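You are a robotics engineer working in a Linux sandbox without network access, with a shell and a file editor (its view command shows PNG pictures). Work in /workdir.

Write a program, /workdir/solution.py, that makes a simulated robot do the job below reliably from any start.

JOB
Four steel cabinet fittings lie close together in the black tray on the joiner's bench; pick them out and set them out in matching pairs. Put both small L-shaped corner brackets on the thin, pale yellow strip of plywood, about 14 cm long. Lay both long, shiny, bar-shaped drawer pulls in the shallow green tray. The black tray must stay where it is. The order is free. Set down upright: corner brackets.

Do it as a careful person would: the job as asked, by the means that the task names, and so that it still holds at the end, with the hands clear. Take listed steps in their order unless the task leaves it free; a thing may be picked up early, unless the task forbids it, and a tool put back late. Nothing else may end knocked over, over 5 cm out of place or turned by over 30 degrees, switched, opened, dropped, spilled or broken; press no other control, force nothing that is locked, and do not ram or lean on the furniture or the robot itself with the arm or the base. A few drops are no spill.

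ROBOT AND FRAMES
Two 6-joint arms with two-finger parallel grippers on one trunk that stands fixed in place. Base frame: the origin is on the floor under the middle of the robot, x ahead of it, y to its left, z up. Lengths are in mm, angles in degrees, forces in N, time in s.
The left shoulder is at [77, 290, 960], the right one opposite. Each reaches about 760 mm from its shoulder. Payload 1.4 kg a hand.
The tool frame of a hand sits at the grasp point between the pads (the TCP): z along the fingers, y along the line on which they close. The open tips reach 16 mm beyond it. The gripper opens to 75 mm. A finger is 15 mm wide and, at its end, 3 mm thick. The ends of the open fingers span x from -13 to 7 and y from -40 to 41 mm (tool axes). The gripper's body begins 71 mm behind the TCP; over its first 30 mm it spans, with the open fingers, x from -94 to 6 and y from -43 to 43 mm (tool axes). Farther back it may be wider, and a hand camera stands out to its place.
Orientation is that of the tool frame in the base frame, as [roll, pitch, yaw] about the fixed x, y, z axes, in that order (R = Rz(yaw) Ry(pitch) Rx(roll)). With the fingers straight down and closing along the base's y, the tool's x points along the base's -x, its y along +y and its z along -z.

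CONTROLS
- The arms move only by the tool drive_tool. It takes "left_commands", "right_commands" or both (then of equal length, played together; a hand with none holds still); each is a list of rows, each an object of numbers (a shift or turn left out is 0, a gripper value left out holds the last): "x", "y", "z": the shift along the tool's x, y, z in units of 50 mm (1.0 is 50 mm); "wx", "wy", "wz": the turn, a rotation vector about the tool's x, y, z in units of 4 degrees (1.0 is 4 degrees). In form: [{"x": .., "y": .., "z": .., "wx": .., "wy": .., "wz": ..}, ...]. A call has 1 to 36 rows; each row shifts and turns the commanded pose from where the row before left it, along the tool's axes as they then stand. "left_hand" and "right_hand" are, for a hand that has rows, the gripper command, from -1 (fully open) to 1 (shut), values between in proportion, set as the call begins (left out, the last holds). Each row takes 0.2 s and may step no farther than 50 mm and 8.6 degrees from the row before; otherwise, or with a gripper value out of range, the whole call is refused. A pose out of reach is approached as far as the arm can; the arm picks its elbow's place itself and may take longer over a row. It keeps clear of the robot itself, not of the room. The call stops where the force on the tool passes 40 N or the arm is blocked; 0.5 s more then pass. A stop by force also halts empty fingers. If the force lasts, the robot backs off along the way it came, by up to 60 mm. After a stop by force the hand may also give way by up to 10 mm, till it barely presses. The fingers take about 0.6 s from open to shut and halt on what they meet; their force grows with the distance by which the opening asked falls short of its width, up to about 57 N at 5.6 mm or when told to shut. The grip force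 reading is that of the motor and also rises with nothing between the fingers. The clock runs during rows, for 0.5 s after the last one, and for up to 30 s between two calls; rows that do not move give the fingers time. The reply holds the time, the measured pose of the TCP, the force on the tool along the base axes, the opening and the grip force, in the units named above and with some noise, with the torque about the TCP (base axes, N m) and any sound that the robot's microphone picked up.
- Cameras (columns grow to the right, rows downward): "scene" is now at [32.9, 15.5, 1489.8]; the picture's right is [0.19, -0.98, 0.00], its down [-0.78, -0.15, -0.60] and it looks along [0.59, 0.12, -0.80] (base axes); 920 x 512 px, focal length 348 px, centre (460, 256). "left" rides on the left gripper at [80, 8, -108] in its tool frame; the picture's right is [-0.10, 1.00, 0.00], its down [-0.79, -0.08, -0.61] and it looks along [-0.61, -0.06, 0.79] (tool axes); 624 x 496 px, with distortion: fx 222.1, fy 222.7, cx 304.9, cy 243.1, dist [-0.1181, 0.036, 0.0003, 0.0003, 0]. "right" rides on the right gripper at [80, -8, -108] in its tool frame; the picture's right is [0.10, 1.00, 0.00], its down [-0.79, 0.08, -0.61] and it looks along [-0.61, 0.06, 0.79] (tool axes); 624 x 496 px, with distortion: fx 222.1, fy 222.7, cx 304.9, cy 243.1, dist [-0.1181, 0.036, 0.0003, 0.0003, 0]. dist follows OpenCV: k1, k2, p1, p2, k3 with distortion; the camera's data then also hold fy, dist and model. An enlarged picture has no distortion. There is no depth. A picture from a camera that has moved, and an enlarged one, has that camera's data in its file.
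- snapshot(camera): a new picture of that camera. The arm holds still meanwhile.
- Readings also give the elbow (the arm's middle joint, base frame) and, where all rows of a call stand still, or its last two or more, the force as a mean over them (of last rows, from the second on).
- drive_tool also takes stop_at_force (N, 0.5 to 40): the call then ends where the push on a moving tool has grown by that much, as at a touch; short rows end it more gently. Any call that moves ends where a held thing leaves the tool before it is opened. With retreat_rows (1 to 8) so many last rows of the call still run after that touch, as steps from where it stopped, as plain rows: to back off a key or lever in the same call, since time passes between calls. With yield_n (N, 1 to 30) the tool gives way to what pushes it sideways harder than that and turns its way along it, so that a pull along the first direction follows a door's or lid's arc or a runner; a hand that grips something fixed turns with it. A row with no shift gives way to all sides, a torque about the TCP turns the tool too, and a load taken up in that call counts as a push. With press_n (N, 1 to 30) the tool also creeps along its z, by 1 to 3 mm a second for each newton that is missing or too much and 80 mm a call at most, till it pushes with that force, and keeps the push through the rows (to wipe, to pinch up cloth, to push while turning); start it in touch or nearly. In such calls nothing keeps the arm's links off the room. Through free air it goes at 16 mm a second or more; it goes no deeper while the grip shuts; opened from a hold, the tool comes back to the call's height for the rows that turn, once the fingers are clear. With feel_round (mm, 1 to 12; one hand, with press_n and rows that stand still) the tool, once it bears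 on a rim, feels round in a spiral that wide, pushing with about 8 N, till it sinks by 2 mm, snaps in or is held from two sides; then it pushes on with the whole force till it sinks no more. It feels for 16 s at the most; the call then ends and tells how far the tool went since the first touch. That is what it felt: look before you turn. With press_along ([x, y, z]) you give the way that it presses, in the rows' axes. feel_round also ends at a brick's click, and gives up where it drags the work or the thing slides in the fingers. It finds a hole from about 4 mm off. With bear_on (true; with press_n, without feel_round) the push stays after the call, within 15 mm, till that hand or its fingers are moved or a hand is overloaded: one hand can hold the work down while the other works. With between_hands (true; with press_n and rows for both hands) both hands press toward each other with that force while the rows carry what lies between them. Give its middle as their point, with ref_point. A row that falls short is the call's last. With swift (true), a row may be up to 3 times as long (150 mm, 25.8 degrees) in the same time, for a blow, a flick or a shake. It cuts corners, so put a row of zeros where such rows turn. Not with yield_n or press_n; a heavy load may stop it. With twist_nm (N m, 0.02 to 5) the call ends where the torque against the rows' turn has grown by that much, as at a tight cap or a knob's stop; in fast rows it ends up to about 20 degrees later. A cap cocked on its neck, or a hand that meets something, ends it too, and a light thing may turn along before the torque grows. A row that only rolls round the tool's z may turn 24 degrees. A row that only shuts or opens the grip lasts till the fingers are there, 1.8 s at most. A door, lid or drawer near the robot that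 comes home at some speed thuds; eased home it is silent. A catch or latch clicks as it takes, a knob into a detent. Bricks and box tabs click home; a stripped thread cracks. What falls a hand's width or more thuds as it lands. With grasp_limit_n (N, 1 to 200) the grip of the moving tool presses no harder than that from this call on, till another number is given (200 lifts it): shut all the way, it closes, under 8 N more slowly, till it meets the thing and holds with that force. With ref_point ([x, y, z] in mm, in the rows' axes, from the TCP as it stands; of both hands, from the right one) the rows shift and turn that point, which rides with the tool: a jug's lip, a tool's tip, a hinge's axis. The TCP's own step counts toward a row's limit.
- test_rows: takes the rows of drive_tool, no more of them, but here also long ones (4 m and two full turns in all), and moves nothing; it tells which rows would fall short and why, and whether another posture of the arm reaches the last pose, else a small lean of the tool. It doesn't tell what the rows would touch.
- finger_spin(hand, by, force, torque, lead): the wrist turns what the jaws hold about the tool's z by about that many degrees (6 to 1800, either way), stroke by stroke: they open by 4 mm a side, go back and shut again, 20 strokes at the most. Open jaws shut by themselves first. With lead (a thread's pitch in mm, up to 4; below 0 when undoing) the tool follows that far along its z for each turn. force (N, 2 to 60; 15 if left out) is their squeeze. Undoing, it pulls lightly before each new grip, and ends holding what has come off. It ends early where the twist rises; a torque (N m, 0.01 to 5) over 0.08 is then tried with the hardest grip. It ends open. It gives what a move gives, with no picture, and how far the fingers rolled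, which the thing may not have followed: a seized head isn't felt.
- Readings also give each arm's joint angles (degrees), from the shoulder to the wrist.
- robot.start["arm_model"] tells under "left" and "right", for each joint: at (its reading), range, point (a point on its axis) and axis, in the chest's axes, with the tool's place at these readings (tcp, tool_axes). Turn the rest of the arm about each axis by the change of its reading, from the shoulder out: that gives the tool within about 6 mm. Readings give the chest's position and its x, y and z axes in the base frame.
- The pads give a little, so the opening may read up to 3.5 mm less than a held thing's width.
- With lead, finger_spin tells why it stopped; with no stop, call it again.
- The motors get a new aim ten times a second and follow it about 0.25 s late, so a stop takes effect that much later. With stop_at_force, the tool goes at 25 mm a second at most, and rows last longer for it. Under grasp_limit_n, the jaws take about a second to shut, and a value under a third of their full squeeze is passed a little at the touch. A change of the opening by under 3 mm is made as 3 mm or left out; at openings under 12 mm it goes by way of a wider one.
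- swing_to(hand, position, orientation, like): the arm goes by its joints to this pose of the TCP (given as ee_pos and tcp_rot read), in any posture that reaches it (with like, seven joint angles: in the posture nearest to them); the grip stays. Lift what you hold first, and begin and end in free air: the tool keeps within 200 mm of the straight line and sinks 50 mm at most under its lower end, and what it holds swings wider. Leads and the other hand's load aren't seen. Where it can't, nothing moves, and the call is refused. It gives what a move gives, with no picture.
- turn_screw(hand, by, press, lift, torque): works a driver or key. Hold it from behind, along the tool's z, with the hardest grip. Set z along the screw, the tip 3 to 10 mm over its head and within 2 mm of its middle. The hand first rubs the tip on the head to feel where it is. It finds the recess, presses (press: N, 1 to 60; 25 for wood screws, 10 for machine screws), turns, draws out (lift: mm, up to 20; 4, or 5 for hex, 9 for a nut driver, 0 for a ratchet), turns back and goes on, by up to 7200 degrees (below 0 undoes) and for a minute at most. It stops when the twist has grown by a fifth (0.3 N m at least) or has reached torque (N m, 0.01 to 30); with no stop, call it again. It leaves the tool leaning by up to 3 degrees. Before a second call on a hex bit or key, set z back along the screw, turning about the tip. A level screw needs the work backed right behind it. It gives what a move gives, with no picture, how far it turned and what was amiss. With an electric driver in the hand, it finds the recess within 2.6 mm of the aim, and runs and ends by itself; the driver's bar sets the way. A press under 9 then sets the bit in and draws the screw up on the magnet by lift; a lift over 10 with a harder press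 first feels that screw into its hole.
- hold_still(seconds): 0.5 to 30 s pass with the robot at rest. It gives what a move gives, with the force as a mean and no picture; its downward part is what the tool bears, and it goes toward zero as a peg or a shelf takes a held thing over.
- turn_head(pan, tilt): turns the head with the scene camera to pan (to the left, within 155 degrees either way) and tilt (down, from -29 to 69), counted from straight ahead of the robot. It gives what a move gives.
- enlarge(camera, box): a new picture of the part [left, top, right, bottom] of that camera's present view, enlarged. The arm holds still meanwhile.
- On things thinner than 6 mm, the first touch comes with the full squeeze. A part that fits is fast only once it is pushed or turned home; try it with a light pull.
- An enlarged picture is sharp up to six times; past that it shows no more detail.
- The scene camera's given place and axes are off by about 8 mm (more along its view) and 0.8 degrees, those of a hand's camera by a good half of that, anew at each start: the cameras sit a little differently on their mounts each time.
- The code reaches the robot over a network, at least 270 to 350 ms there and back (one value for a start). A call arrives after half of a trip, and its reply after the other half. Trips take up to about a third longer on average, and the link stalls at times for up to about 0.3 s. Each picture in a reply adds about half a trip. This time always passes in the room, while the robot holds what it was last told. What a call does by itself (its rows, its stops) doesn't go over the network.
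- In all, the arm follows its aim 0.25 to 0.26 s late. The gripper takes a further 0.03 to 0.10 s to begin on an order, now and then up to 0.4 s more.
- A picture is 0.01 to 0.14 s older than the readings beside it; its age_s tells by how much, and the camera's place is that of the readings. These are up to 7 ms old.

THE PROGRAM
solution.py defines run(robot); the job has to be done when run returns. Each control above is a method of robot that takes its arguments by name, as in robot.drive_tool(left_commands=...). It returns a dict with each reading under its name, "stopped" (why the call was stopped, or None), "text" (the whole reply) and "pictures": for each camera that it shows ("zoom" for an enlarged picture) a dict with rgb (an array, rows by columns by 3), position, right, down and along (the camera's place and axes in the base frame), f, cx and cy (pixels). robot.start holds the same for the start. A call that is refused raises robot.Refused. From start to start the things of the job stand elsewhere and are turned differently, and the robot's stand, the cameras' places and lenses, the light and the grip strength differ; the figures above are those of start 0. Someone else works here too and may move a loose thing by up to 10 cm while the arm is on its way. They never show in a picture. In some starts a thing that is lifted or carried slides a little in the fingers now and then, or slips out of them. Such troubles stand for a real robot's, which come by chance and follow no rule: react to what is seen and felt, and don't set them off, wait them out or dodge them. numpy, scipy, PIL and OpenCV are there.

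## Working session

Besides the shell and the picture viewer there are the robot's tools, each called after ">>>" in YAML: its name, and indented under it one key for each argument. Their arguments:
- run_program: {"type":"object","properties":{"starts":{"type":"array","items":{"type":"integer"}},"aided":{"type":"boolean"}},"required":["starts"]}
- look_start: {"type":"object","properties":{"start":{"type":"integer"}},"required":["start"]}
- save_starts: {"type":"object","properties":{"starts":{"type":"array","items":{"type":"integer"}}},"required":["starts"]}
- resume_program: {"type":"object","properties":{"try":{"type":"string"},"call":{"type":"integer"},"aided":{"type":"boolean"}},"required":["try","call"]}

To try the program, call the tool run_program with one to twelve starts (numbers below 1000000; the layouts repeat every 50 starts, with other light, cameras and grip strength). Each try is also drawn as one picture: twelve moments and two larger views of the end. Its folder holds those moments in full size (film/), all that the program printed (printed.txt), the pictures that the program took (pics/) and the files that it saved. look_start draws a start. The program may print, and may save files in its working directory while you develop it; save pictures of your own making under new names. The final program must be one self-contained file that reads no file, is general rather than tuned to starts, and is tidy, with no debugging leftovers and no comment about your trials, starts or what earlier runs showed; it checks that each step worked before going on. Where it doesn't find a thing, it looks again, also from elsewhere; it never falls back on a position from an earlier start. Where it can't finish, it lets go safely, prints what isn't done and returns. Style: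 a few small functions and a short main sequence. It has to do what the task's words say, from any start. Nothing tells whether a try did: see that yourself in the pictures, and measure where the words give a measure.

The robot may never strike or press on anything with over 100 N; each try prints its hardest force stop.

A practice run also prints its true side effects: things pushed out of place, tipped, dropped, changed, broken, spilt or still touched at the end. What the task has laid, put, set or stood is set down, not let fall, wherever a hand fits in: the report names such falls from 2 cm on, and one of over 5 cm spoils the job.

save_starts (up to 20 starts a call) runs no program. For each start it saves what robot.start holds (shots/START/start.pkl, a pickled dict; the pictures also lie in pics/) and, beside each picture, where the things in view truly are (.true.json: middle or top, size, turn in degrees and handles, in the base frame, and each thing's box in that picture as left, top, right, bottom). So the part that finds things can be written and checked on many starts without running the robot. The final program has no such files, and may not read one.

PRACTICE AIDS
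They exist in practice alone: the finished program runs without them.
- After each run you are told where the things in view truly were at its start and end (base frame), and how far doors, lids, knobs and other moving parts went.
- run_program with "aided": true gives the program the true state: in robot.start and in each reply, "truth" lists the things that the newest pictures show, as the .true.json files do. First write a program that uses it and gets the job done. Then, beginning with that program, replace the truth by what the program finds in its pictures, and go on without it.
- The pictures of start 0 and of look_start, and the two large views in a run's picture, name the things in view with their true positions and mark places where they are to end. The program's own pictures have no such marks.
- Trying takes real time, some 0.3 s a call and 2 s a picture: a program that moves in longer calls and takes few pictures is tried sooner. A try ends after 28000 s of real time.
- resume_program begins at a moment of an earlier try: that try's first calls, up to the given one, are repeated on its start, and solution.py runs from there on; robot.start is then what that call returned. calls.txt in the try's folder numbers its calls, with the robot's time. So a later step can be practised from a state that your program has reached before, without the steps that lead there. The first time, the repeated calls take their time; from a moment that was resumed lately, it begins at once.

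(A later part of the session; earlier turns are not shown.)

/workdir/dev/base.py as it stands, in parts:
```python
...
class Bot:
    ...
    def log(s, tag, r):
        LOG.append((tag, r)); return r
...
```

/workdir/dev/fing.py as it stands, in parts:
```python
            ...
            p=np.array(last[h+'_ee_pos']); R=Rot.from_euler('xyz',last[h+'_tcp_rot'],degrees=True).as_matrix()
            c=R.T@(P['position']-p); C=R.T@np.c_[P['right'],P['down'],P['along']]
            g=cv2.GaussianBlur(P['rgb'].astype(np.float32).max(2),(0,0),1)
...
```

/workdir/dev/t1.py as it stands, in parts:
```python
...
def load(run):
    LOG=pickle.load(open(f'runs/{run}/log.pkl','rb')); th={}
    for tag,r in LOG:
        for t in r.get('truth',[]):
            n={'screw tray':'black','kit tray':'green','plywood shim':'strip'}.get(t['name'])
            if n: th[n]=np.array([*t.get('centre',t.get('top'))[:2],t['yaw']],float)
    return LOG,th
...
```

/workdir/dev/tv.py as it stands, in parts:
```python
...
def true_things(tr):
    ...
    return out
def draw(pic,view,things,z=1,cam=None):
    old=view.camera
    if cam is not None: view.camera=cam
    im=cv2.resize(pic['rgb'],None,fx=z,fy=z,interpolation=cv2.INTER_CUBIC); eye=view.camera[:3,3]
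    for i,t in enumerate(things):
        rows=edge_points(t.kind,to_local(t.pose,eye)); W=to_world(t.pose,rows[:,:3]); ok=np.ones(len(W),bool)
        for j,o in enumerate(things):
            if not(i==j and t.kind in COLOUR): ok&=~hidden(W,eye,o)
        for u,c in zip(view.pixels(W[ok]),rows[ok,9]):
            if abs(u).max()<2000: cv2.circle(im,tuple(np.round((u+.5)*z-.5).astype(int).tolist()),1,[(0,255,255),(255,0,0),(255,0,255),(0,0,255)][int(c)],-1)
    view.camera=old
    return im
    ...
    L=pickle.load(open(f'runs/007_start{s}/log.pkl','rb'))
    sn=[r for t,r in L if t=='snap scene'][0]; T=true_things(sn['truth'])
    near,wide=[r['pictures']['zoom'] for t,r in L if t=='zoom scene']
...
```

```bash
cd /workdir && sed -i "s/T=true_things(sn\['truth'\])/T=true_things([x for t,r in L for x in r.get('truth',[])])/" dev/tv.py && python3 dev/tv.py
```

```text
0 black [(np.float64(0.72), 109), (np.float64(0.29), 36), (np.float64(0.18), 22)] [-4.5   4.2   0.    0.32]
0 green [(np.float64(0.76), 96), (np.float64(0.77), 96), (np.float64(0.12), 15)] [-4.65  0.98  0.    0.3 ]
0 strip [(np.float64(0.57), 40), (np.float64(0.49), 33), (np.float64(0.34), 23)] [1.63 6.25 0.   0.91]
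[0.83 0.96 0.71] [-12.51   1.81  -2.23] [array([2.98, 3.38, 0.  , 0.68]), array([1.67, 1.63, 0.  , 0.9 ]), array([7.38, 3.6 , 0.  , 1.  ])] 2.1463940143585205
bracket 2.243638753890991
   [23.43 38.03  4.  ] 229.0 [0.24] 16
   [ -2.97 -33.29   4.  ] 271.2 [0.6] 37
   [58.6  35.57  4.  ] 130.6 [0.15] 14
   [11.08 29.85  4.  ] 275.4 [0.24] 19
   [11.84 40.21  4.  ] 244.4 [0.23] 15
pull 2.3227241039276123
   [-13.4  -11.39   4.  ] 0.7 [0.77] 52
   [-13.44  22.46   4.  ] 180.8 [0.7] 38
   [-10.84  26.26   4.  ] 343.1 [0.13] 8
   [-10.56  37.49   4.  ] 189.2 [0.12] 7
   [ -7.42 -11.38   4.  ] 0.9 [0.6] 47
1 black [(np.float64(0.36), 55), (np.float64(0.22), 31), (np.float64(0.26), 32)] [13.91 11.21  0.    1.8 ]
1 green [(np.float64(0.64), 80), (np.float64(0.38), 47), (np.float64(0.1), 12)] [14.73 16.49  0.    0.12]
1 strip [(np.float64(0.67), 47), (np.float64(0.26), 18), (np.float64(0.47), 32)] [ 13.71   7.73   0.   180.15]
[0.44 0.65 0.82] [ -8.17  10.22 -17.01] [array([16.85,  7.95,  0.  ,  2.02]), array([13.71,  9.51,  0.  ,  1.12]), array([ 24.57,   1.98,   0.  , 180.46])] 1.842372179031372
bracket 1.7076964378356934
   [32.52  8.72  4.  ] 270.1 [0.24] 15
   [-35.94  27.53   4.  ] 181.6 [0.33] 27
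   [-52.33 -34.26   4.  ] 272.4 [0.39] 26
   [-52.67  42.35   4.  ] 279.1 [0.22] 11
   [12.02  0.17  4.  ] 265.9 [0.25] 19
pull 2.0944018363952637
   [-1.06 22.78  4.  ] 0.5 [0.63] 50
   [ -6.71 -11.98   4.  ] 0.7 [0.63] 57
   [-15.54 -11.74   4.  ] 180.6 [0.69] 48
   [-8.56 22.79  4.  ] 180.8 [0.64] 50
   [-11.21  28.61   4.  ] 20.3 [0.11] 7
4 black [(np.float64(0.4), 50), (np.float64(0.22), 31), (np.float64(0.16), 20)] [ 3.34 -5.85  0.    3.46]
4 green [(np.float64(0.79), 100), (np.float64(0.42), 53), (np.float64(0.33), 42)] [ 4.98 -2.44  0.    0.01]
4 strip [(np.float64(0.79), 55), (np.float64(0.22), 15), (np.float64(0.25), 17)] [ 6.31 -3.36  0.    0.08]
[0.4  0.81 0.8 ] [0.83 2.03 2.32] [array([ 3.28, -6.41,  0.  ,  3.33]), array([ 3.6 , -3.64,  0.  ,  0.08]), array([ 6.44, -4.78,  0.  ,  0.21])] 1.9353280067443848
bracket 1.9636468887329102
   [-39.44 -10.55   4.  ] 180.6 [0.24] 21
   [-35.9  -10.24   4.  ] 5.3 [0.18] 15
   [  7.61 -11.95   4.  ] 5.1 [0.16] 14
   [19.73 39.67  4.  ] 99.4 [0.15] 10
   [14.17  2.46  4.  ] 93.9 [0.21] 20
pull 2.1792566776275635
   [-18.42  -7.78   4.  ] 180.7 [0.67] 33
   [ 4.37 -8.85  4.  ] 180.7 [0.44] 33
   [-5.83 26.01  4.  ] 0.4 [0.69] 58
   [ 0.31 25.66  4.  ] 0.5 [0.61] 53
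   [-18.87   2.53   4.  ] 328.0 [0.17] 13
17 black [(np.float64(0.7), 88), (np.float64(0.29), 36), (np.float64(0.19), 23)] [-12.29   3.13   0.     0.08]
17 green [(np.float64(0.73), 92), (np.float64(0.12), 19), (np.float64(0.47), 59)] [-12.42   1.77   0.    -0.05]
17 strip [(np.float64(0.74), 52), (np.float64(0.46), 31), (np.float64(0.27), 18)] [ -8.02   3.8    0.   180.71]
[0.75 0.92 0.81] [-9.71 -0.45 -2.13] [array([-6.55,  3.35,  0.  ,  0.33]), array([-6.71,  3.29,  0.  ,  0.34]), array([ -4.29,   2.77,   0.  , 180.79])] 2.0505621433258057
bracket 2.017803430557251
   [-35.54 -15.89   4.  ] 6.0 [0.21] 14
   [-27.62 -14.84   4.  ] 6.0 [0.22] 19
   [-13.91 -13.41   4.  ] 9.9 [0.16] 15
   [-34.12 -16.14   4.  ] 182.7 [0.21] 13
   [27.59  5.84  4.  ] 293.8 [0.2] 15
pull 2.4589645862579346
   [-14.   -11.41   4.  ] 0.5 [0.83] 37
   [-14.    22.95   4.  ] 180.2 [0.88] 40
   [-10.8   28.58   4.  ] 340.2 [0.15] 9
   [-13.34  14.47   4.  ] 329.4 [0.15] 10
   [-59.24  -9.94   4.  ] 259.2 [0.14] 8
26 black [(np.float64(0.29), 44), (np.float64(0.17), 21), (np.float64(0.32), 41)] [33.93 -6.66  0.    3.56]
26 green [(np.float64(0.55), 70), (np.float64(0.29), 37), (np.float64(0.44), 55)] [  37.43    1.66    0.   -180.13]
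26 strip [(np.float64(0.36), 24), (np.float64(0.27), 18), (np.float64(0.5), 33)] [  35.27  228.27    0.   -169.  ]
[0.34 0.8  0.49] [ 8.14  3.5  -7.27] [array([31.32, -7.23,  0.  ,  3.19]), array([  31.25,   -1.82,    0.  , -179.99]), array([  31.34,  226.84,    0.  , -168.85])] 1.8174331188201904
bracket 1.769362449645996
   [-53.7  -29.51   4.  ] 269.3 [0.35] 18
   [29.19 38.32  4.  ] 228.6 [0.22] 15
   [-70.42  38.16   4.  ] 271.4 [0.28] 10
   [-22.85 -31.31   4.  ] 91.3 [0.34] 24
   [-37.08  -9.94   4.  ] 0.4 [0.18] 14
pull 2.257556438446045
   [-3.4  24.92  4.  ] 0.1 [0.67] 57
   [-16.93  -9.28   4.  ] 180.0 [0.72] 49
   [-7.07 -9.86  4.  ] 0.1 [0.67] 60
   [  7.62 -10.64   4.  ] 180.1 [0.58] 48
   [-3.97 16.48  4.  ] 215.7 [0.15] 12
39 black [(np.float64(0.36), 45), (np.float64(0.25), 31), (np.float64(0.2), 26)] [-4.11  9.72  0.    3.18]
39 green [(np.float64(0.83), 105), (np.float64(0.5), 63), (np.float64(0.39), 49)] [ 0.67 14.14  0.   -0.01]
39 strip [(np.float64(0.69), 48), (np.float64(0.44), 30), (np.float64(0.49), 34)] [ -2.46  14.81   0.   179.6 ]
[0.39 0.91 0.7 ] [3.69 5.03 3.51] [array([-5.51,  7.77,  0.  ,  3.02]), array([-2.89, 10.9 ,  0.  ,  0.04]), array([ -3.28,  12.15,   0.  , 180.07])] 1.8004000186920166
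bracket 1.7842373847961426
   [-39.76 -10.27   4.  ] 179.5 [0.31] 26
   [20.29 41.74  4.  ] 99.9 [0.12] 7
   [-20.61 -10.53   4.  ] 4.5 [0.13] 11
   [27.75 40.03  4.  ] 237.2 [0.19] 13
   [-41.18 -10.1    4.  ] -0.4 [0.32] 27
pull 2.1112637519836426
   [-18.86  -7.01   4.  ] 179.7 [0.62] 36
   [-9.55 32.35  4.  ] 199.5 [0.11] 10
   [-18.18   2.02   4.  ] 324.5 [0.11] 10
   [-7.79 38.08  4.  ] 193.0 [0.15] 13
   [ 0.83 25.96  4.  ] -0.4 [0.46] 40
47 black [(np.float64(0.37), 46), (np.float64(0.18), 22), (np.float64(0.32), 40)] [-3.7  -5.4   0.    4.21]
47 green [(np.float64(0.89), 113), (np.float64(0.3), 36), (np.float64(0.1), 12)] [ -3.57  -2.5    0.   180.49]
47 strip [(np.float64(0.65), 45), (np.float64(0.33), 23), (np.float64(0.45), 31)] [ 2.29 -3.99  0.    0.07]
[0.38 0.91 0.63] [-0.59 -0.54 -3.54] [array([-3.19, -5.17,  0.  ,  4.25]), array([ -3.22,  -2.56,   0.  , 180.52]), array([ 2.35, -3.32,  0.  ,  0.12])] 1.818347454071045
bracket 1.9429728984832764
   [-26.57  -9.99   4.  ] 5.7 [0.2] 17
   [-32.57 -10.17   4.  ] 6.7 [0.23] 20
   [-13.34  -9.78   4.  ] 9.0 [0.12] 11
   [-14.14   7.9    4.  ] 129.3 [0.13] 12
   [ 12.1  -12.23   4.  ] 5.6 [0.18] 16
pull 2.2550313472747803
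   [-11.54  -7.88   4.  ] 0.5 [0.65] 46
   [-9.38 26.17  4.  ] 180.5 [0.57] 44
   [-5.53 -8.17  4.  ] 0.9 [0.53] 43
   [-6.43 32.51  4.  ] 340.1 [0.09] 7
   [-17.66   2.32   4.  ] 325.1 [0.14] 12
```

View /workdir/dev/m.png

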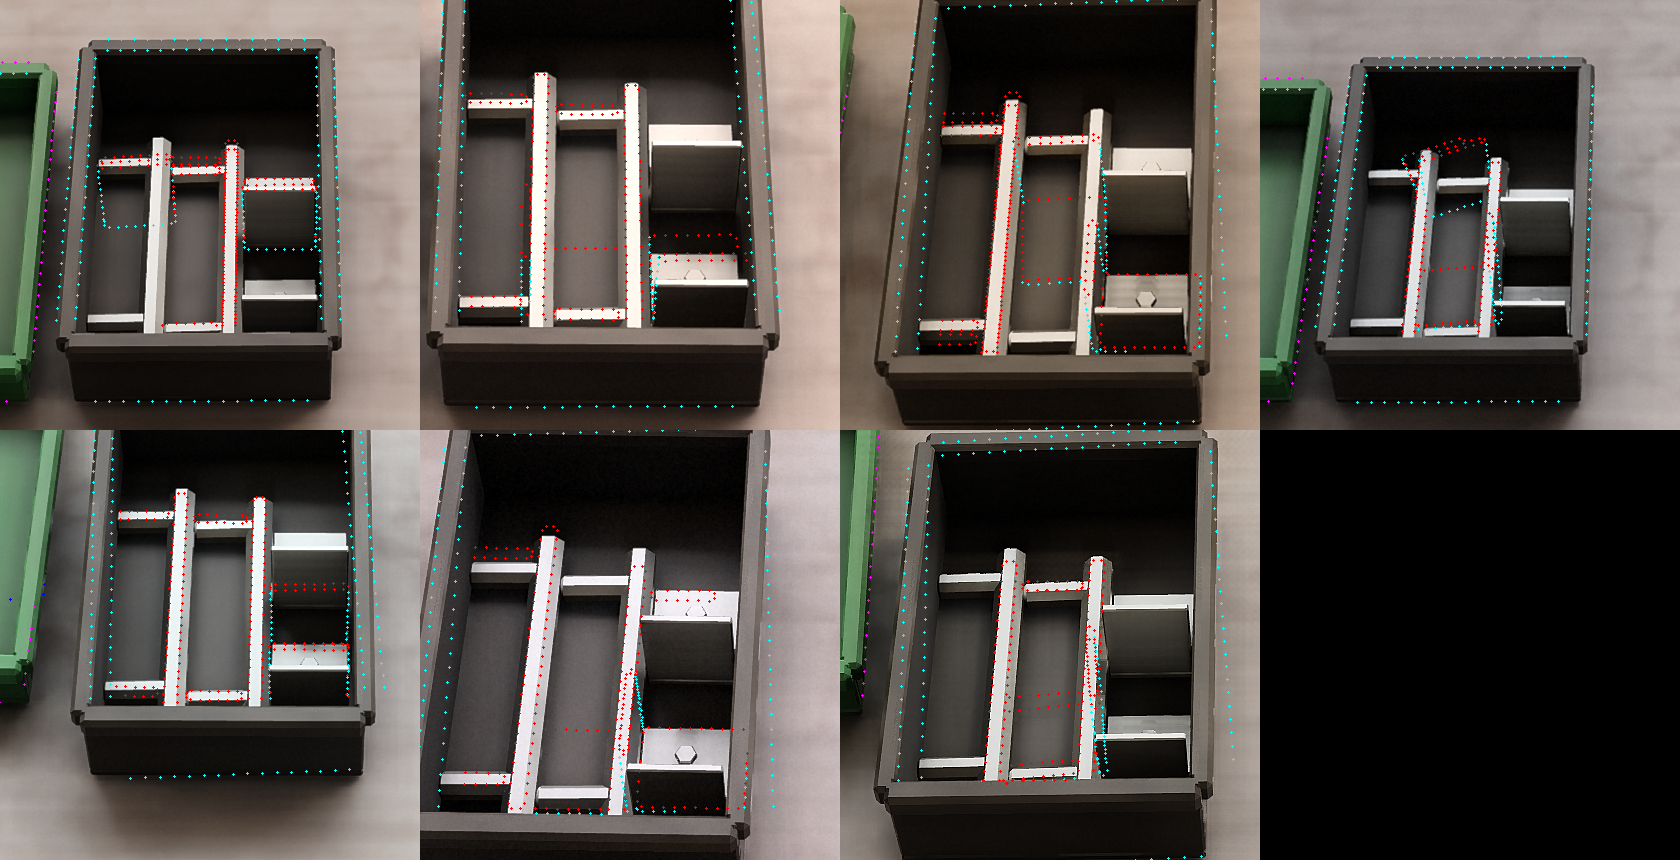

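```bash
cd /workdir && cat > src/a_vision.py <<'E'
"""Sorts the fittings out of the black tray: brackets onto the strip, pulls into the green tray.

The head camera maps the bench by fitting models of the things to enlarged pictures. The same
fit, on a hand camera's picture, tells where that hand truly is. Units: mm and degrees.
"""
from collections import namedtuple
from itertools import product

import cv2
import numpy as np
from scipy.spatial.transform import Rotation

BENCH = 800.0
WORK_AREA = (260, -360, 820, 360)  # x and y from, x and y to
DARK, GREEN, YELLOW = range(3)
X, Y, Z = np.eye(3)
RANDOM = np.random.default_rng(0)

Thing = namedtuple('Thing', 'kind pose')  # pose: x, y, z of its underside, yaw


def tray_walls(height):
    return [((-88, -58, 0), (-80, 58, height)), ((80, -58, 0), (88, 58, height)),
            ((-88, -58, 0), (88, -50, height)), ((-88, 50, 0), (88, 58, height))]


# Each thing as boxes. A fitting's first box runs along x and is where it is pinched.
BOXES = {kind: np.array(boxes, float) for kind, boxes in {
    'black': tray_walls(45),
    'green': tray_walls(30),
    'strip': [((-70, -25, 0), (70, 25, 8))],
    'bracket': [((-16, -1.5, 0), (16, 1.5, 40)), ((-16, 1.5, 0), (16, 38.5, 3))],
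    'pull': [((-60, -2.8, 0), (60, 2.8, 10.3)), ((-50.3, 5.5, 0), (-45.7, 28.5, 9.4)),
             ((45.7, 5.5, 0), (50.3, 28.5, 9.4))],
}.items()}
COLOUR = {'black': DARK, 'green': GREEN, 'strip': YELLOW}
FLOOR = {'black': 4, 'green': 4, 'strip': 8}
# Outline of one open finger as the hand camera sees it: from, to, outward (tool axes).
FINGER_OUTLINE = [((7, 37.5, 16), (-4, 37.5, 16), Z), ((-4, 37.5, 16), (-19, 37.5, -1), Z - X),
                  ((7.5, 40.2, 15), (7.5, 43.8, -8), Y), ((7.5, 37.5, 16), (7.5, 40, 16), Z)]


class Setback(Exception):
    """A step did not work out."""


# ---------------------------------------------------------------- geometry

def turn(rotvec):
    return Rotation.from_rotvec(rotvec, degrees=True).as_matrix()


def frame(position=(0, 0, 0), axes=np.eye(3)):
    return np.block([[axes, np.reshape(position, (3, 1))], [np.zeros(3), 1]])


def to_world(pose, points):
    c, s = np.cos(np.radians(pose[..., 3])), np.sin(np.radians(pose[..., 3]))
    x, y, z = np.moveaxis(points, -1, 0)
    return np.stack([pose[..., 0] + c * x - s * y, pose[..., 1] + s * x + c * y,
                     pose[..., 2] + z], -1)


def to_local(pose, points):
    return (points - pose[:3]) @ turn(pose[3] * Z)


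def displaced(points, steps, pivot):
    """The points under each step, which is a shift and a turn about the pivot."""
    return (points - pivot) @ turn(steps[:, 3:6]).transpose(0, 2, 1) + pivot + steps[:, None, :3]


def hidden(points, eye, thing):
    """Which points the thing hides from the eye."""
    start = to_local(thing.pose, eye)
    ray = to_local(thing.pose, points)[:, None, None] - start + 1e-9
    hits = (BOXES[thing.kind] + [[.2], [-.2]] - start) / ray
    enter, leave = hits.min(2).max(2), hits.max(2).min(2)
    return ((enter < leave) & (enter < 1) & (leave > 0)).any(1)


# ---------------------------------------------------------------- edge models

def outline(kind, eye):
    """The edges that the eye sees: from, to, outward, and the colour that lies inside."""
    if kind == 'fingers':
        for (a, b, out), side in product(FINGER_OUTLINE, (X + Y + Z, X - Y + Z)):
            yield a * side, b * side, out * side, DARK
        return
    top, tray = BOXES[kind][0, 1, 2], kind != 'strip'
    size = np.array([85, 55, 0] if tray else [70, 25, 0])
    profile = np.array([(-.3, 0), (3.2, top - 8), (3.2, top - 1.3), (1.6, top)] if tray
                       else [(-.3, 0), (-.3, top - .7), (-1, top)])
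    for out in (X, -X, Y, -Y):
        half, along = abs(size @ out), (size - 5) * (X + Y - abs(out))
        slope = (half + profile[:, 0] - eye @ out) / np.maximum(eye[2] - profile[:, 1], 1)
        edges = [(*profile[slope.argmax()], COLOUR[kind])]
        if tray and eye @ out < half - 15:
            edges.append((-4.8, top - .3, DARK))  # the shaded inside shows below the rim
        for offset, z, colour in edges:
            middle = out * (half + offset) + z * Z
            yield middle - along, middle + along, out, colour


def edge_points(thing, eye, others=(), spacing=6):
    """Rows of point, unit step out across the edge (the thing's axes), and colour inside."""
    rows, near = [], to_local(thing.pose, eye)
    for a, b, out, colour in outline(thing.kind, near):
        n = int(np.linalg.norm(b - a) / (1.5 if thing.kind == 'fingers' else spacing)) + 1
        across = np.cross(b - a, a - near)
        across *= np.sign(across @ out) / np.linalg.norm(across)
        rows += [[*(a + (b - a) * (i + .5) / n), *across, colour] for i in range(n)]
    rows = np.array(rows)
    for other in others:
        if other.kind != thing.kind:
            rows = rows[~hidden(to_world(thing.pose, rows[:, :3]), eye, other)]
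    return rows


# ---------------------------------------------------------------- pictures

class View:
    """A picture with its camera, and a map for each colour by which edges are told."""

    def __init__(self, picture):
        self.camera = frame(picture['position'], Rotation.from_matrix(
            np.c_[picture['right'], picture['down'], picture['along']]).as_matrix())
        self.focal = np.array([picture['f'], picture.get('fy', picture['f'])])
        self.centre = np.array([picture['cx'], picture['cy']])
        self.dist = picture.get('dist', (0, 0))
        self.rgb = cv2.GaussianBlur(picture['rgb'].astype(np.float32), (0, 0), .7)
        r, g, b = np.log(self.rgb + 12).transpose(2, 0, 1)
        self.maps = np.dstack([-g, 2 * np.minimum(g - (r + b) / 2, .45), 3 * (np.minimum(r, g) - b)])

    @property
    def eye(self):
        return self.camera[:3, 3]

    def pixels(self, points):
        d = (points - self.eye) @ self.camera[:3, :3]
        flat = d[..., :2] / np.maximum(d[..., 2:], 1)
        r2 = (flat ** 2).sum(-1, keepdims=True)
        return flat * (1 + self.dist[0] * r2 + self.dist[1] * r2 ** 2) * self.focal + self.centre

    def read(self, uv, colour):
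        """The maps' values at these pixels; nan outside the picture."""
        values = cv2.remap(self.maps, uv.astype(np.float32), None, cv2.INTER_LINEAR,
                           borderValue=(np.nan,) * 4)
        return np.take_along_axis(values, (colour + 0 * uv[..., 0]).astype(int)[..., None], 2)[..., 0]

    def contrast(self, inside, outside, colour):
        """For each set of point pairs, how many show their colour more inside than outside."""
        fall = self.read(self.pixels(inside), colour) - self.read(self.pixels(outside), colour)
        return np.nansum(np.tanh(fall / .3), 1)

    def edges(self, uv, normal, colour, reach):
        """How far along each normal the colour falls off most steeply, and a weight for that."""
        way = np.arange(-reach - 1.5, reach + 2, .5)
        values = self.read(uv[:, None] + way[:, None] * normal[:, None], colour[:, None])
        fall = np.nan_to_num(sum(values[:, i:i - 6] - values[:, i + 4:][:, :len(way) - 6]
                                 for i in range(3)) / 3)
        best = np.argmax(fall * (1 - .4 * (way[3:-3] / reach) ** 2), 1)
        inner = np.clip(best, 1, fall.shape[1] - 2)
        a, b, c = (fall[np.arange(len(uv)), inner + d] for d in (-1, 0, 1))
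        offset = way[inner + 3] + np.clip((a - c) / np.minimum(a - 2 * b + c, -1e-6), -2, 2) / 4
        return offset, np.minimum(b / .2, 1) * (b > .05) * (best == inner)


def evolve(score, guesses, jitter, grains, size=500):
    """Breeds the best guesses while the score looks ever more closely; gives the winner."""
    for grain in grains:
        scores = np.hstack([score(guesses[i:i + 5000], grain) for i in range(0, len(guesses), 5000)])
        best = guesses[np.argsort(-scores)[:size // 10]]
        a, b, c = RANDOM.choice(best, (3, size))
        guesses = np.vstack([best, a + (b - c) / 2 + RANDOM.normal(size=a.shape) * jitter * grain])
    return best[0]


def refine(view, things, slack, camera_slack, pivot):
    """Draws the things' edges onto the picture's by moving the things and the view's camera.

    Slacks are the expected errors, as (mm, degrees); the camera turns about the pivot.
    Gives the things, and for each the share of its edges that was found.
    """
    models = [edge_points(thing, view.eye, things) for thing in things]
    rows, owner = np.vstack(models), np.repeat(range(len(things)), [len(m) for m in models])
    poses = np.array([thing.pose for thing in things], float)
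    slack = np.broadcast_to(slack, (len(things), 2))
    scale = np.r_[np.repeat(camera_slack, 3), (slack[:, [0, 0, 0, 1]] * [1, 1, 0, 1]).ravel()]
    x = np.zeros(len(scale))
    probes = np.eye(len(x) + 1, len(x), -1) / 1000

    def project(xs, points):
        steps = xs * scale
        moved = poses + steps[:, 6:].reshape(len(xs), -1, 4)
        return view.pixels(displaced(to_world(moved[:, owner], points), steps, pivot))

    for reach in (5, 4, 3, 2, 2):
        uv = project(x[None], rows[:, :3])[0]
        normal = project(x[None], rows[:, :3] + rows[:, 3:6])[0] - uv
        normal /= np.linalg.norm(normal, axis=1)[:, None] + 1e-9
        offset, weight = view.edges(uv, normal, rows[:, 6], reach)
        for _ in range(3):
            miss = ((project(x + probes, rows[:, :3]) - uv) * normal).sum(-1) - offset
            slope = (miss[1:] - miss[0]) * 1000
            pull = slope * weight / ((reach / 3) ** 2 + miss[0] ** 2) / 2
            x -= np.linalg.solve(pull @ slope.T + np.eye(len(x)), pull @ miss[0] + x)
    in_view = np.isfinite(view.read(uv[None], DARK)[0])
    found = np.bincount(owner, weight * np.exp(-(miss[0] / 1.5) ** 2), len(things))
    step = x * scale
    shift_camera(view, step, pivot)
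    return ([Thing(t.kind, pose) for t, pose in zip(things, poses + step[6:].reshape(-1, 4))],
            found / np.maximum(np.bincount(owner, in_view, len(things)), 20))


def shift_camera(view, step, pivot):
    """Moves the camera so that it sees the world as displaced by the step."""
    world = frame(pivot + step[:3], turn(step[3:6])) @ frame(-pivot)
    view.camera = np.linalg.inv(world) @ view.camera


def find_camera(view, things, slack, pivot):
    """Moves the view's camera, by about the slack (mm, degrees), till the things lie right."""
    parts = [(thing.pose, edge_points(thing, view.eye, things, 12)) for thing in things]
    points, beyond = (np.vstack([to_world(pose, rows[:, :3] + d * rows[:, 3:6]) for pose, rows in parts])
                      for d in (0, 1))
    colour, spread = np.hstack([rows[:, 6] for _, rows in parts]), np.repeat(slack, 3)

    def score(steps, grain):
        sides = (displaced(points + d * (beyond - points), steps, pivot) for d in (-grain, grain))
        return view.contrast(*sides, colour) - ((steps / spread) ** 2).sum(1) / 2

    step = evolve(score, RANDOM.normal(size=(3000, 6)) * spread, spread / slack[0] / 5,
                  np.geomspace(slack[0], 1.2, 14))
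    shift_camera(view, step, pivot)


def grid(area, step, turns):
    return np.stack(np.meshgrid(np.arange(area[0], area[2], step), np.arange(area[1], area[3], step),
                                0, turns), -1).reshape(-1, 4)


def find_holder(view, kind):
    """The likeliest pose of a tray or of the strip in the work area."""
    rows = edge_points(Thing(kind, np.zeros(4)), 1e5 * Z, spacing=30)
    rows = rows[abs(rows[:, :2] / BOXES[kind].max((0, 1))[:2]).max(1) > .96]
    rows[:, 2] = BOXES[kind][0, 1, 2] * .7

    def score(poses, grain):
        sides = (to_world(poses[:, None], rows[:, :3] + d * rows[:, 3:6]) for d in (-grain, grain))
        return view.contrast(*sides, rows[:, 6])

    guesses = grid(WORK_AREA, 16, np.arange(-90, 90, 10)) + [0, 0, BENCH, 0]
    pose = evolve(score, guesses, np.array([.3, .3, 0, .2]), (16, 14, 12))
    rows = edge_points(Thing(kind, pose), view.eye, spacing=12)
    guesses = pose + RANDOM.normal(size=(1000, 4)) * [8, 8, 0, 6]
    return Thing(kind, evolve(score, guesses, np.array([.3, .3, 0, .2]), np.geomspace(8, 1.5, 8)))
E
python3 - <<'E'
import re
s=open('/workdir/dev/tv.py').read()
s=s[:s.index('def draw(')]+'''def draw(pic,view,things,z=1):
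    im=cv2.resize(pic['rgb'],None,fx=z,fy=z,interpolation=cv2.INTER_CUBIC)
    def dots(W,col):
        for u in view.pixels(W):
            if abs(u).max()<2000: cv2.circle(im,tuple(np.round((u+.5)*z-.5).astype(int).tolist()),1,col,-1)
    for t in things:
        if t.kind in COLOUR or t.kind=='fingers': dots(to_world(t.pose,edge_points(t,view.eye,[o for o in things if o.kind in COLOUR])[:,:3]),(0,255,255))
        else:
            for lo,hi in BOXES[t.kind]:
                c=np.array([[lo[0],lo[1],hi[2]],[hi[0],lo[1],hi[2]],hi,[lo[0],hi[1],hi[2]]])
                cv2.polylines(im,[np.round((view.pixels(to_world(t.pose,c))+.5)*z-.5).astype(np.int32)],True,(255,0,0),1)
    return im
def save(ims,n,name='dev/m.png'):
    h=max(i.shape[0] for i in ims); w=max(i.shape[1] for i in ims)
    ims=[np.pad(i,((0,h-i.shape[0]),(0,w-i.shape[1]),(0,0))) for i in ims]; ims+=[ims[0]*0]*(-len(ims)%n)
    cv2.imwrite(name,np.vstack([np.hstack(ims[i:i+n]) for i in range(0,len(ims),n)])[...,::-1])
def rv(R): return Rotation.from_matrix(R[:3,:3]).as_rotvec(degrees=True)
'''
open('/workdir/dev/tv.py','w').write(s)
E
cat > dev/t3.py <<'E'
from tv import *
np.set_printoptions(precision=1)
ims=[]
for s in [0,1,4,17,26,39,47]:
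    L=pickle.load(open(f'runs/007_start{s}/log.pkl','rb'))
    T=true_things([x for t,r in L for x in r.get('truth',[])]); T={t.kind:t for t in T}
    near,wide=[r['pictures']['zoom'] for t,r in L if t=='zoom scene']
    v=View(wide); t0=time.time(); e0=v.eye.copy()
    th=[find_holder(v,k) for k in COLOUR]
    th,sh=refine(v,th,(10,5),(8,.8),v.eye)
    print(s,(sh*100).astype(int),v.eye-e0,*[(t.pose-T[t.kind].pose)[[0,1,3]] for t in th],'%.1fs'%(time.time()-t0))
    if s==26: th[2]=Thing('strip',T['strip'].pose+th[0].pose-T['black'].pose)
    for tag,r in L:
        if tag=='go': last=r
        if tag in('snap right','snap left'):
            h=tag[5:]; P=r['pictures'][h]; out=[]
            for rep in range(2):
                v=View(P); c0=v.camera; t0=time.time()
                cv2.fillConvexPoly(v.maps,np.array([(255,198),(355,198),(624,496),(0,496)]),(np.nan,)*3)
                tool=frame(last[h+'_ee_pos'],Rotation.from_euler('xyz',last[h+'_tcp_rot'],degrees=True).as_matrix())
                find_camera(v,th,(11,2.7),tool[:3,3]); t2,sh=refine(v,th,(1,.4),(4,1.5),tool[:3,3])
                out.append(np.linalg.inv(tool)@v.camera@np.linalg.inv(c0)@tool)
            F=out[0]; print('  ',h[0],F[:3,3],rv(F),(sh*100).astype(int),'rep %.1f'%abs(out[0]-out[1]).max(),'%.1fs'%(time.time()-t0))
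E
python3 dev/t3.py
```

```text
0 [84 96 92] [-13.1   2.7  -3.9] [3.5 3.4 0.7] [2.  1.5 0.9] [   7.6    4.3 -179.2] 0.5s
   r [ -6.6   9.2 -23.2] [ 2.8 -3.4  2.1] [66 77  0] rep 0.4 0.3s
   r [ -6.    8.7 -20.6] [ 3.  -3.1  2. ] [75 72  0] rep 0.5 0.3s
   r [ -6.8   4.6 -22.6] [ 2.  -4.7  2.4] [70 75  0] rep 0.3 0.3s
   r [ -7.3   3.7 -20.8] [ 1.8 -4.6  2.3] [80 29  0] rep 0.3 0.3s
   r [ -7.9   1.8 -11.5] [-3.  -4.2  3. ] [66 87 90] rep 0.0 0.3s
   r [ -8.5   1.3 -12.2] [-3.  -4.2  3.1] [72 78 91] rep 0.0 0.3s
   l [5.6 3.8 5.1] [-1.8  1.5 -5.4] [55 68 72] rep 7.9 0.3s
   l [6.6 1.5 5.3] [-2.4  1.4 -4.9] [68 66 68] rep 0.2 0.3s
   l [8.  0.7 2.8] [-0.8  1.5 -5.6] [56 80  0] rep 0.3 0.3s
1 [14 82 96] [  3.    9.7 -18.5] [ -34.3   31.9 -102.3] [9.3 4.4 0.8] [ 18.9   2.9 180.9] 0.5s
   r [-7.2 -7.8  3. ] [ 0.8 -0.5  0.8] [16 47  0] rep 0.9 0.3s
   r [ -7.6 -10.   -0.9] [-0.5 -0.3  0.9] [18 64  0] rep 0.2 0.4s
   r [-7.6  6.  -1.6] [ 3.2 -3.3  0.4] [28 20  0] rep 2.1 0.3s
   r [-12.8   1.   -1.7] [-1.1 -0.8 -0.6] [27 19  0] rep 1.2 0.3s
   r [-19.7  -5.   13.7] [-1.  -0.7 -2.7] [22 61 92] rep 0.0 0.3s
   r [-22.7  -6.7  15.5] [-1.1  1.  -1.9] [18 52 96] rep 0.2 0.3s
   l [8.1 1.1 4.3] [-3.2 -0.  -5.9] [10 64 55] rep 4.2 0.3s
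   l [ 10.7   0.6 -12.9] [ 2.4 -3.2 -2.2] [17 56 32] rep 9.6 0.3s
   l [ 0.1  0.3 -1.7] [-2.8 -2.1 -4.7] [10 82  0] rep 1.3 0.4s
4 [76 79 82] [ -1.9  -1.4 -10.1] [ 1.9 -2.   0.2] [ 5.7 -3.  -0. ] [   6.    -0.9 -180. ] 0.5s
   r [  1.8  15.4 -10.7] [ 1.1 -3.3  2.3] [70 70  0] rep 3.9 0.3s
   r [ 0.7 16.2 -7. ] [ 1.7 -2.9  2.3] [81 78  0] rep 0.6 0.4s
   r [ -0.2  12.7 -12. ] [ 0.9 -3.3  2.4] [66 72  0] rep 0.2 0.3s
   r [-1.7 10.9 -2. ] [ 2.  -2.4  2.1] [82 32  0] rep 0.4 0.3s
   r [-3.5  5.1 -3.6] [-1.6 -2.2  2.4] [86 82 97] rep 0.1 0.3s
   r [-4.3  9.  -0.8] [ 1.4 -2.2  2.5] [52 57 69] rep 0.2 0.3s
   l [-5.1  6.5  6.6] [-2.1  2.7 -0.8] [75 65 86] rep 3.2 0.3s
   l [-6.5  9.3  7.1] [-1.4  2.8 -0.5] [77 70 93] rep 0.0 0.4s
   l [-5.5  5.9  7.7] [ 0.4  2.9 -1. ] [79 88  0] rep 0.3 0.4s
17 [51 96 95] [-12.6   2.8  -8.2] [-11.3  11.    0.7] [-5.7  1.5  0.7] [-1.2  2.8  1.1] 0.4s
   r [-4.4 21.1 -7.8] [0.6 1.7 2.1] [74 74  0] rep 0.2 0.4s
   r [-1.4 17.  -3.9] [-0.7  0.8  2.3] [82 72  0] rep 0.3 0.3s
   r [-6.6 18.1 -7. ] [-1.9  0.1  2. ] [80  6  0] rep 0.7 0.3s
   r [-5.4 13.9  1.8] [-1.2  0.2  2. ] [79  0  0] rep 0.5 0.3s
   r [ 5.   6.4 -4.9] [-1.1  1.8  0.7] [72 73 81] rep 0.3 0.3s
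   r [ 4.7  6.2 -5. ] [-1.7  1.8  0.6] [76 43 74] rep 0.4 0.3s
   l [17.1 14.9 -9.1] [-1.3  0.1  2. ] [47 73 80] rep 0.8 0.3s
   l [ 20.3  14.4 -11.5] [-1.6 -1.5  1.8] [55 54 82] rep 3.1 0.3s
   l [14.6  5.8 -7. ] [-1.4  1.4  1.4] [48 73 38] rep 0.3 0.3s
26 [18 51 72] [10.1 -4.  -5.9] [-13.   20.8  72.2] [  31.2   -6.4 -180.7] [  29.9   -6.2 -180.7] 0.4s
   r [  0.2 -18.3  -2.3] [2.7 2.7 0.1] [14 62  1] rep 3.9 0.3s
   r [  1.3 -24.5  -3.9] [0.4 1.2 2.7] [14 70  6] rep 5.6 0.3s
   r [-2.6 -9.8 -4.1] [3.  1.2 1.1] [19 45  0] rep 1.0 0.3s
   r [ -0.5 -11.   -2.5] [ 1.6 -1.3  0.7] [23 51  2] rep 0.5 0.3s
   r [ 14.1 -16.    9.1] [ 1.1 -3.1  4.6] [12 65  5] rep 4.9 0.3s
   r [  2.3 -37.4 -11.4] [0.8 0.7 7.2] [29  7 20] rep 3.6 0.3s
   l [-28.4  -0.6   1.5] [ 1.8 -2.2 -0.6] [12 82  4] rep 0.1 0.3s
   l [-8.2 -1.8 -6.6] [ 3.  -4.2  3.3] [ 8 58 29] rep 0.2 0.3s
   l [ 13.6 -10.6 -10.7] [-4.8 -2.6  3.3] [22 42 30] rep 13.1 0.3s
39 [89 91 84] [ 1.3  3.1 -2.1] [-3.1 12.2 -0.5] [-1.2 11.7  0. ] [ -2.8  13.7 179.6] 0.5s
   r [-4.6 -2.1 -4.9] [ 1.6 -0.3 -3. ] [79  9 85] rep 0.4 0.3s
   r [-5.8 -3.2 -6.2] [ 2.   0.8 -3. ] [68  0 87] rep 0.0 0.3s
   r [-7.9 -0.9 -6.1] [ 0.9  0.5 -3.4] [81 75 87] rep 0.1 0.3s
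   r [-7.  -1.7 -3.9] [ 0.2  0.6 -3.5] [85 19 84] rep 0.1 0.3s
   r [ 1.2  5.  -5.6] [ 1.4 -0.8 -3.4] [78 92 81] rep 1.0 0.3s
   r [-1.1  4.8 -7.5] [ 1.5  0.  -3.3] [85 90 85] rep 0.0 0.3s
   l [-2.5  9.5  0.9] [-2.3 -1.1  2.5] [87 90  0] rep 0.1 0.4s
   l [-2.2 11.9  1.1] [-1.5 -0.8  2.8] [84 82  0] rep 0.2 0.3s
   l [-3.6 13.2  2.1] [-0.2 -0.9  3.1] [63 88 86] rep 0.0 0.3s
47 [45 85 76] [-4.9  4.3 -5.5] [ 0.7 -9.9  0.8] [ -3.   -3.3 181. ] [ 5.9 -6.   1.2] 0.4s
   r [  1.1   4.3 -13.2] [ 0.8  0.4 -3. ] [71 85  0] rep 2.4 0.3s
   r [ 4.  -4.3 -7.2] [-0.5 -0.6 -3.4] [71 89 34] rep 0.6 0.3s
   r [ -3.   -3.9 -11.6] [-1.2 -0.6 -2.9] [61 80  0] rep 0.6 0.3s
   r [-1.3  0.2 -2. ] [ 0.7  0.4 -3.3] [70 76 25] rep 0.3 0.4s
   r [-5.7 -7.1 -4. ] [-0.5  0.2 -2.8] [89 64 74] rep 2.2 0.3s
   r [-5.  -6.5 -1.4] [-1.1  0.7 -2.5] [82  0 90] rep 3.2 0.2s
   l [6.1 3.7 0.9] [-0.4  1.9  0.4] [90 79 18] rep 0.0 0.4s
   l [6.1 1.9 2.3] [-0.7  1.6  0.6] [69 68  4] rep 0.3 0.3s
   l [11.3 -1.1  4.6] [ 0.4  1.5 -0. ] [67 84  0] rep 0.0 0.4s
```

```bash
cd /workdir && python3 - <<'E'
s=open('src/a_vision.py').read()
s=s[:s.index('def find_holder')]+'''def find_holder(view, kind):
    """The likeliest pose of a tray or of the strip in the work area."""
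    rows = edge_points(Thing(kind, np.zeros(4)), 1e5 * Z, spacing=30)
    rows = rows[abs(rows[:, :2] / BOXES[kind].max((0, 1))[:2]).max(1) > .96]
    blot = view.maps[..., COLOUR[kind]] - (kind == 'black') * view.maps[..., GREEN].clip(0)
    rough = copy(view)
    rough.maps = np.dstack([np.tanh((blot - np.nanmedian(blot) - .55) / .2) / 6] * 3)

    def rough_score(poses, grain):
        inside, outside = (to_world(poses[:, None], rows[:, :3] + d * rows[:, 3:6]) for d in (-grain, grain))
        averted = ((view.eye - inside) * (outside - inside)).sum(-1) < 120 * grain
        inside[..., 2] = outside[..., 2] = BENCH + BOXES[kind][0, 1, 2] * averted
        return rough.contrast(inside, outside, rows[:, 6])

    def score(poses, grain):
        sides = (to_world(poses[:, None], rows[:, :3] + d * rows[:, 3:6]) for d in (-grain, grain))
        return view.contrast(*sides, rows[:, 6])

    jitter = np.array([.3, .3, 0, .2])
    pose = evolve(rough_score, grid(WORK_AREA, 10, np.arange(-90, 90, 10)), jitter, (10, 8, 6, 5, 4))
    rows = edge_points(Thing(kind, pose), view.eye, spacing=12)
    return Thing(kind, evolve(score, pose + RANDOM.normal(size=(500, 4)) * jitter * 6, jitter, (3, 2, 2, 1.5)))
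'''
s=s.replace("from itertools import product","from copy import copy\nfrom itertools import product").replace("                                0, turns), -1)","                                BENCH, turns), -1)")
open('src/a_vision.py','w').write(s)
s=open('dev/t3.py').read()
s=s.replace("    if s==26: th[2]=Thing('strip',T['strip'].pose+th[0].pose-T['black'].pose)\n","    th=[T[k] for k in COLOUR]\n")
s=s.replace("            F=out[0];","            if s in(0,4): ims.append(draw(P,v,t2,2)[:520,150:1100])\n            F=out[0];")
s+="save([ims[i] for i in (1,3,6,9,12,15)],2)\n"
open('dev/t3.py','w').write(s)
E
python3 dev/t3.py | cut -c1-130 | awk 'NR<=30 || /^[0-9]/'
```

```text
0 [65 96 92] [-12.3   1.8  -1.1] [ 3.1 12.7  0.1] [2.  2.3 0.8] [   6.8    4.5 -179.3] 1.0s
   r [ -5.1  12.9 -25.4] [ 3.1 -3.1  2.7] [66 74  0] rep 0.3 0.3s
   r [ -4.3  12.2 -23.3] [ 3.1 -2.9  2.7] [75 72  0] rep 0.2 0.3s
   r [ -5.4   8.  -25.4] [ 2.3 -4.2  2.9] [70 76  0] rep 0.2 0.3s
   r [ -5.3   7.  -24. ] [ 2.  -4.3  2.9] [76 18  0] rep 8.3 0.3s
   r [ -1.1  -0.4 -15.1] [-2.7 -4.2  3.7] [66 88 91] rep 0.0 0.3s
   r [ -1.9  -0.9 -16.3] [-2.6 -4.3  3.7] [74 78 92] rep 0.1 0.3s
   l [14.3 -6.   2.1] [-3.1  1.2 -3.1] [58 68 68] rep 1.1 0.3s
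   l [ 8.3 -0.7  0.5] [-1.2  0.7 -5.6] [51 61 54] rep 0.2 0.4s
   l [ 9.8 -1.4  1.4] [-0.4  1.6 -5.1] [57 79  0] rep 0.0 0.3s
1 [49 66 66] [ 5.3  6.1 -5.3] [12.7 11.5  0.1] [11.8 12.   0.3] [-172.8  434.7   61.3] 0.9s
   r [-4.7 -0.2 -2.8] [ 0.5  0.2 -0.8] [71 81  0] rep 0.7 0.4s
   r [-4.7  1.   0.8] [ 1.4  0.4 -0.8] [81 77  0] rep 4.5 0.3s
   r [-6.4 -2.8 -3.1] [-0.7 -0.6 -1.1] [75 43  0] rep 0.4 0.3s
   r [-6.9 -2.6  5.4] [ 1.   0.8 -1.4] [86  0  0] rep 0.7 0.4s
   r [-3.5 -6.7  5.3] [-0.4 -0.4 -1.3] [69 81 93] rep 0.0 0.3s
   r [-4.5 -7.   4.4] [-0.2 -0.4 -1.2] [75 75 96] rep 0.0 0.3s
   l [20.7  0.3 -1.4] [-2.6 -0.6 -4.4] [73 77 64] rep 0.0 0.4s
   l [ 7.1 -7.8 -9.1] [-1.2 -2.  -5.3] [56 66 59] rep 0.0 0.3s
   l [ 8.6 -0.6 -7.6] [ 0.1 -2.9 -5.2] [59 79  0] rep 0.2 0.3s
4 [92 78 82] [ -2.7   0.4 -10.5] [ 6.3 -2.6  0.3] [ 5.9 -4.   0.2] [   7.5   -1.9 -179.9] 0.9s
   r [ -1.1  16.  -11.9] [ 0.3 -2.6  2.5] [80 71  0] rep 0.1 0.3s
   r [-1.8 18.1 -6.2] [ 1.5 -2.1  2.3] [82 78  0] rep 0.6 0.3s
   r [ -2.3  13.1 -11.5] [-0.1 -3.2  2.3] [66 75  0] rep 0.6 0.3s
   r [-4.2 13.6 -1.3] [ 1.9 -1.9  1.9] [83 24  0] rep 0.3 0.3s
   r [-0.4  8.8 -5.2] [-1.6 -2.3  2.4] [86 85 97] rep 0.0 0.3s
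   r [-1.6 11.3 -8.6] [ 1.8 -1.6  2.4] [60 55 69] rep 3.8 0.3s
   l [-2.6  9.1  6.2] [-1.8  3.3 -0.5] [78 64 85] rep 0.4 0.4s
   l [-1.7 11.4  5. ] [-1.3  2.9 -0.5] [88 70 93] rep 0.1 0.4s
   l [-0.9  8.7  5.9] [ 0.4  2.8 -1.2] [73 88  0] rep 0.1 0.3s
17 [70 96 93] [-11.4   2.   -7.1] [-5.4 11.4  0.6] [-6.4  2.   0.6] [-2.6  3.2  0.9] 0.8s
26 [26 54 64] [11.3 -9.3 11.4] [ 32.7 305.3  -6.3] [  32.1   -0.6 -181.9] [  25.5   -7.4 -181.5] 0.9s
39 [89 91 84] [ 1.3  3.  -2.1] [-3.2 12.3 -0.5] [-1.4 11.8  0.1] [ -2.8  13.8 179.6] 0.9s
47 [70 88 78] [ -3.2   0.6 -10.7] [-5.7 -2.6  0.6] [ -3.1  -3.7 180.8] [ 3.  -3.4  0.3] 1.0s
```

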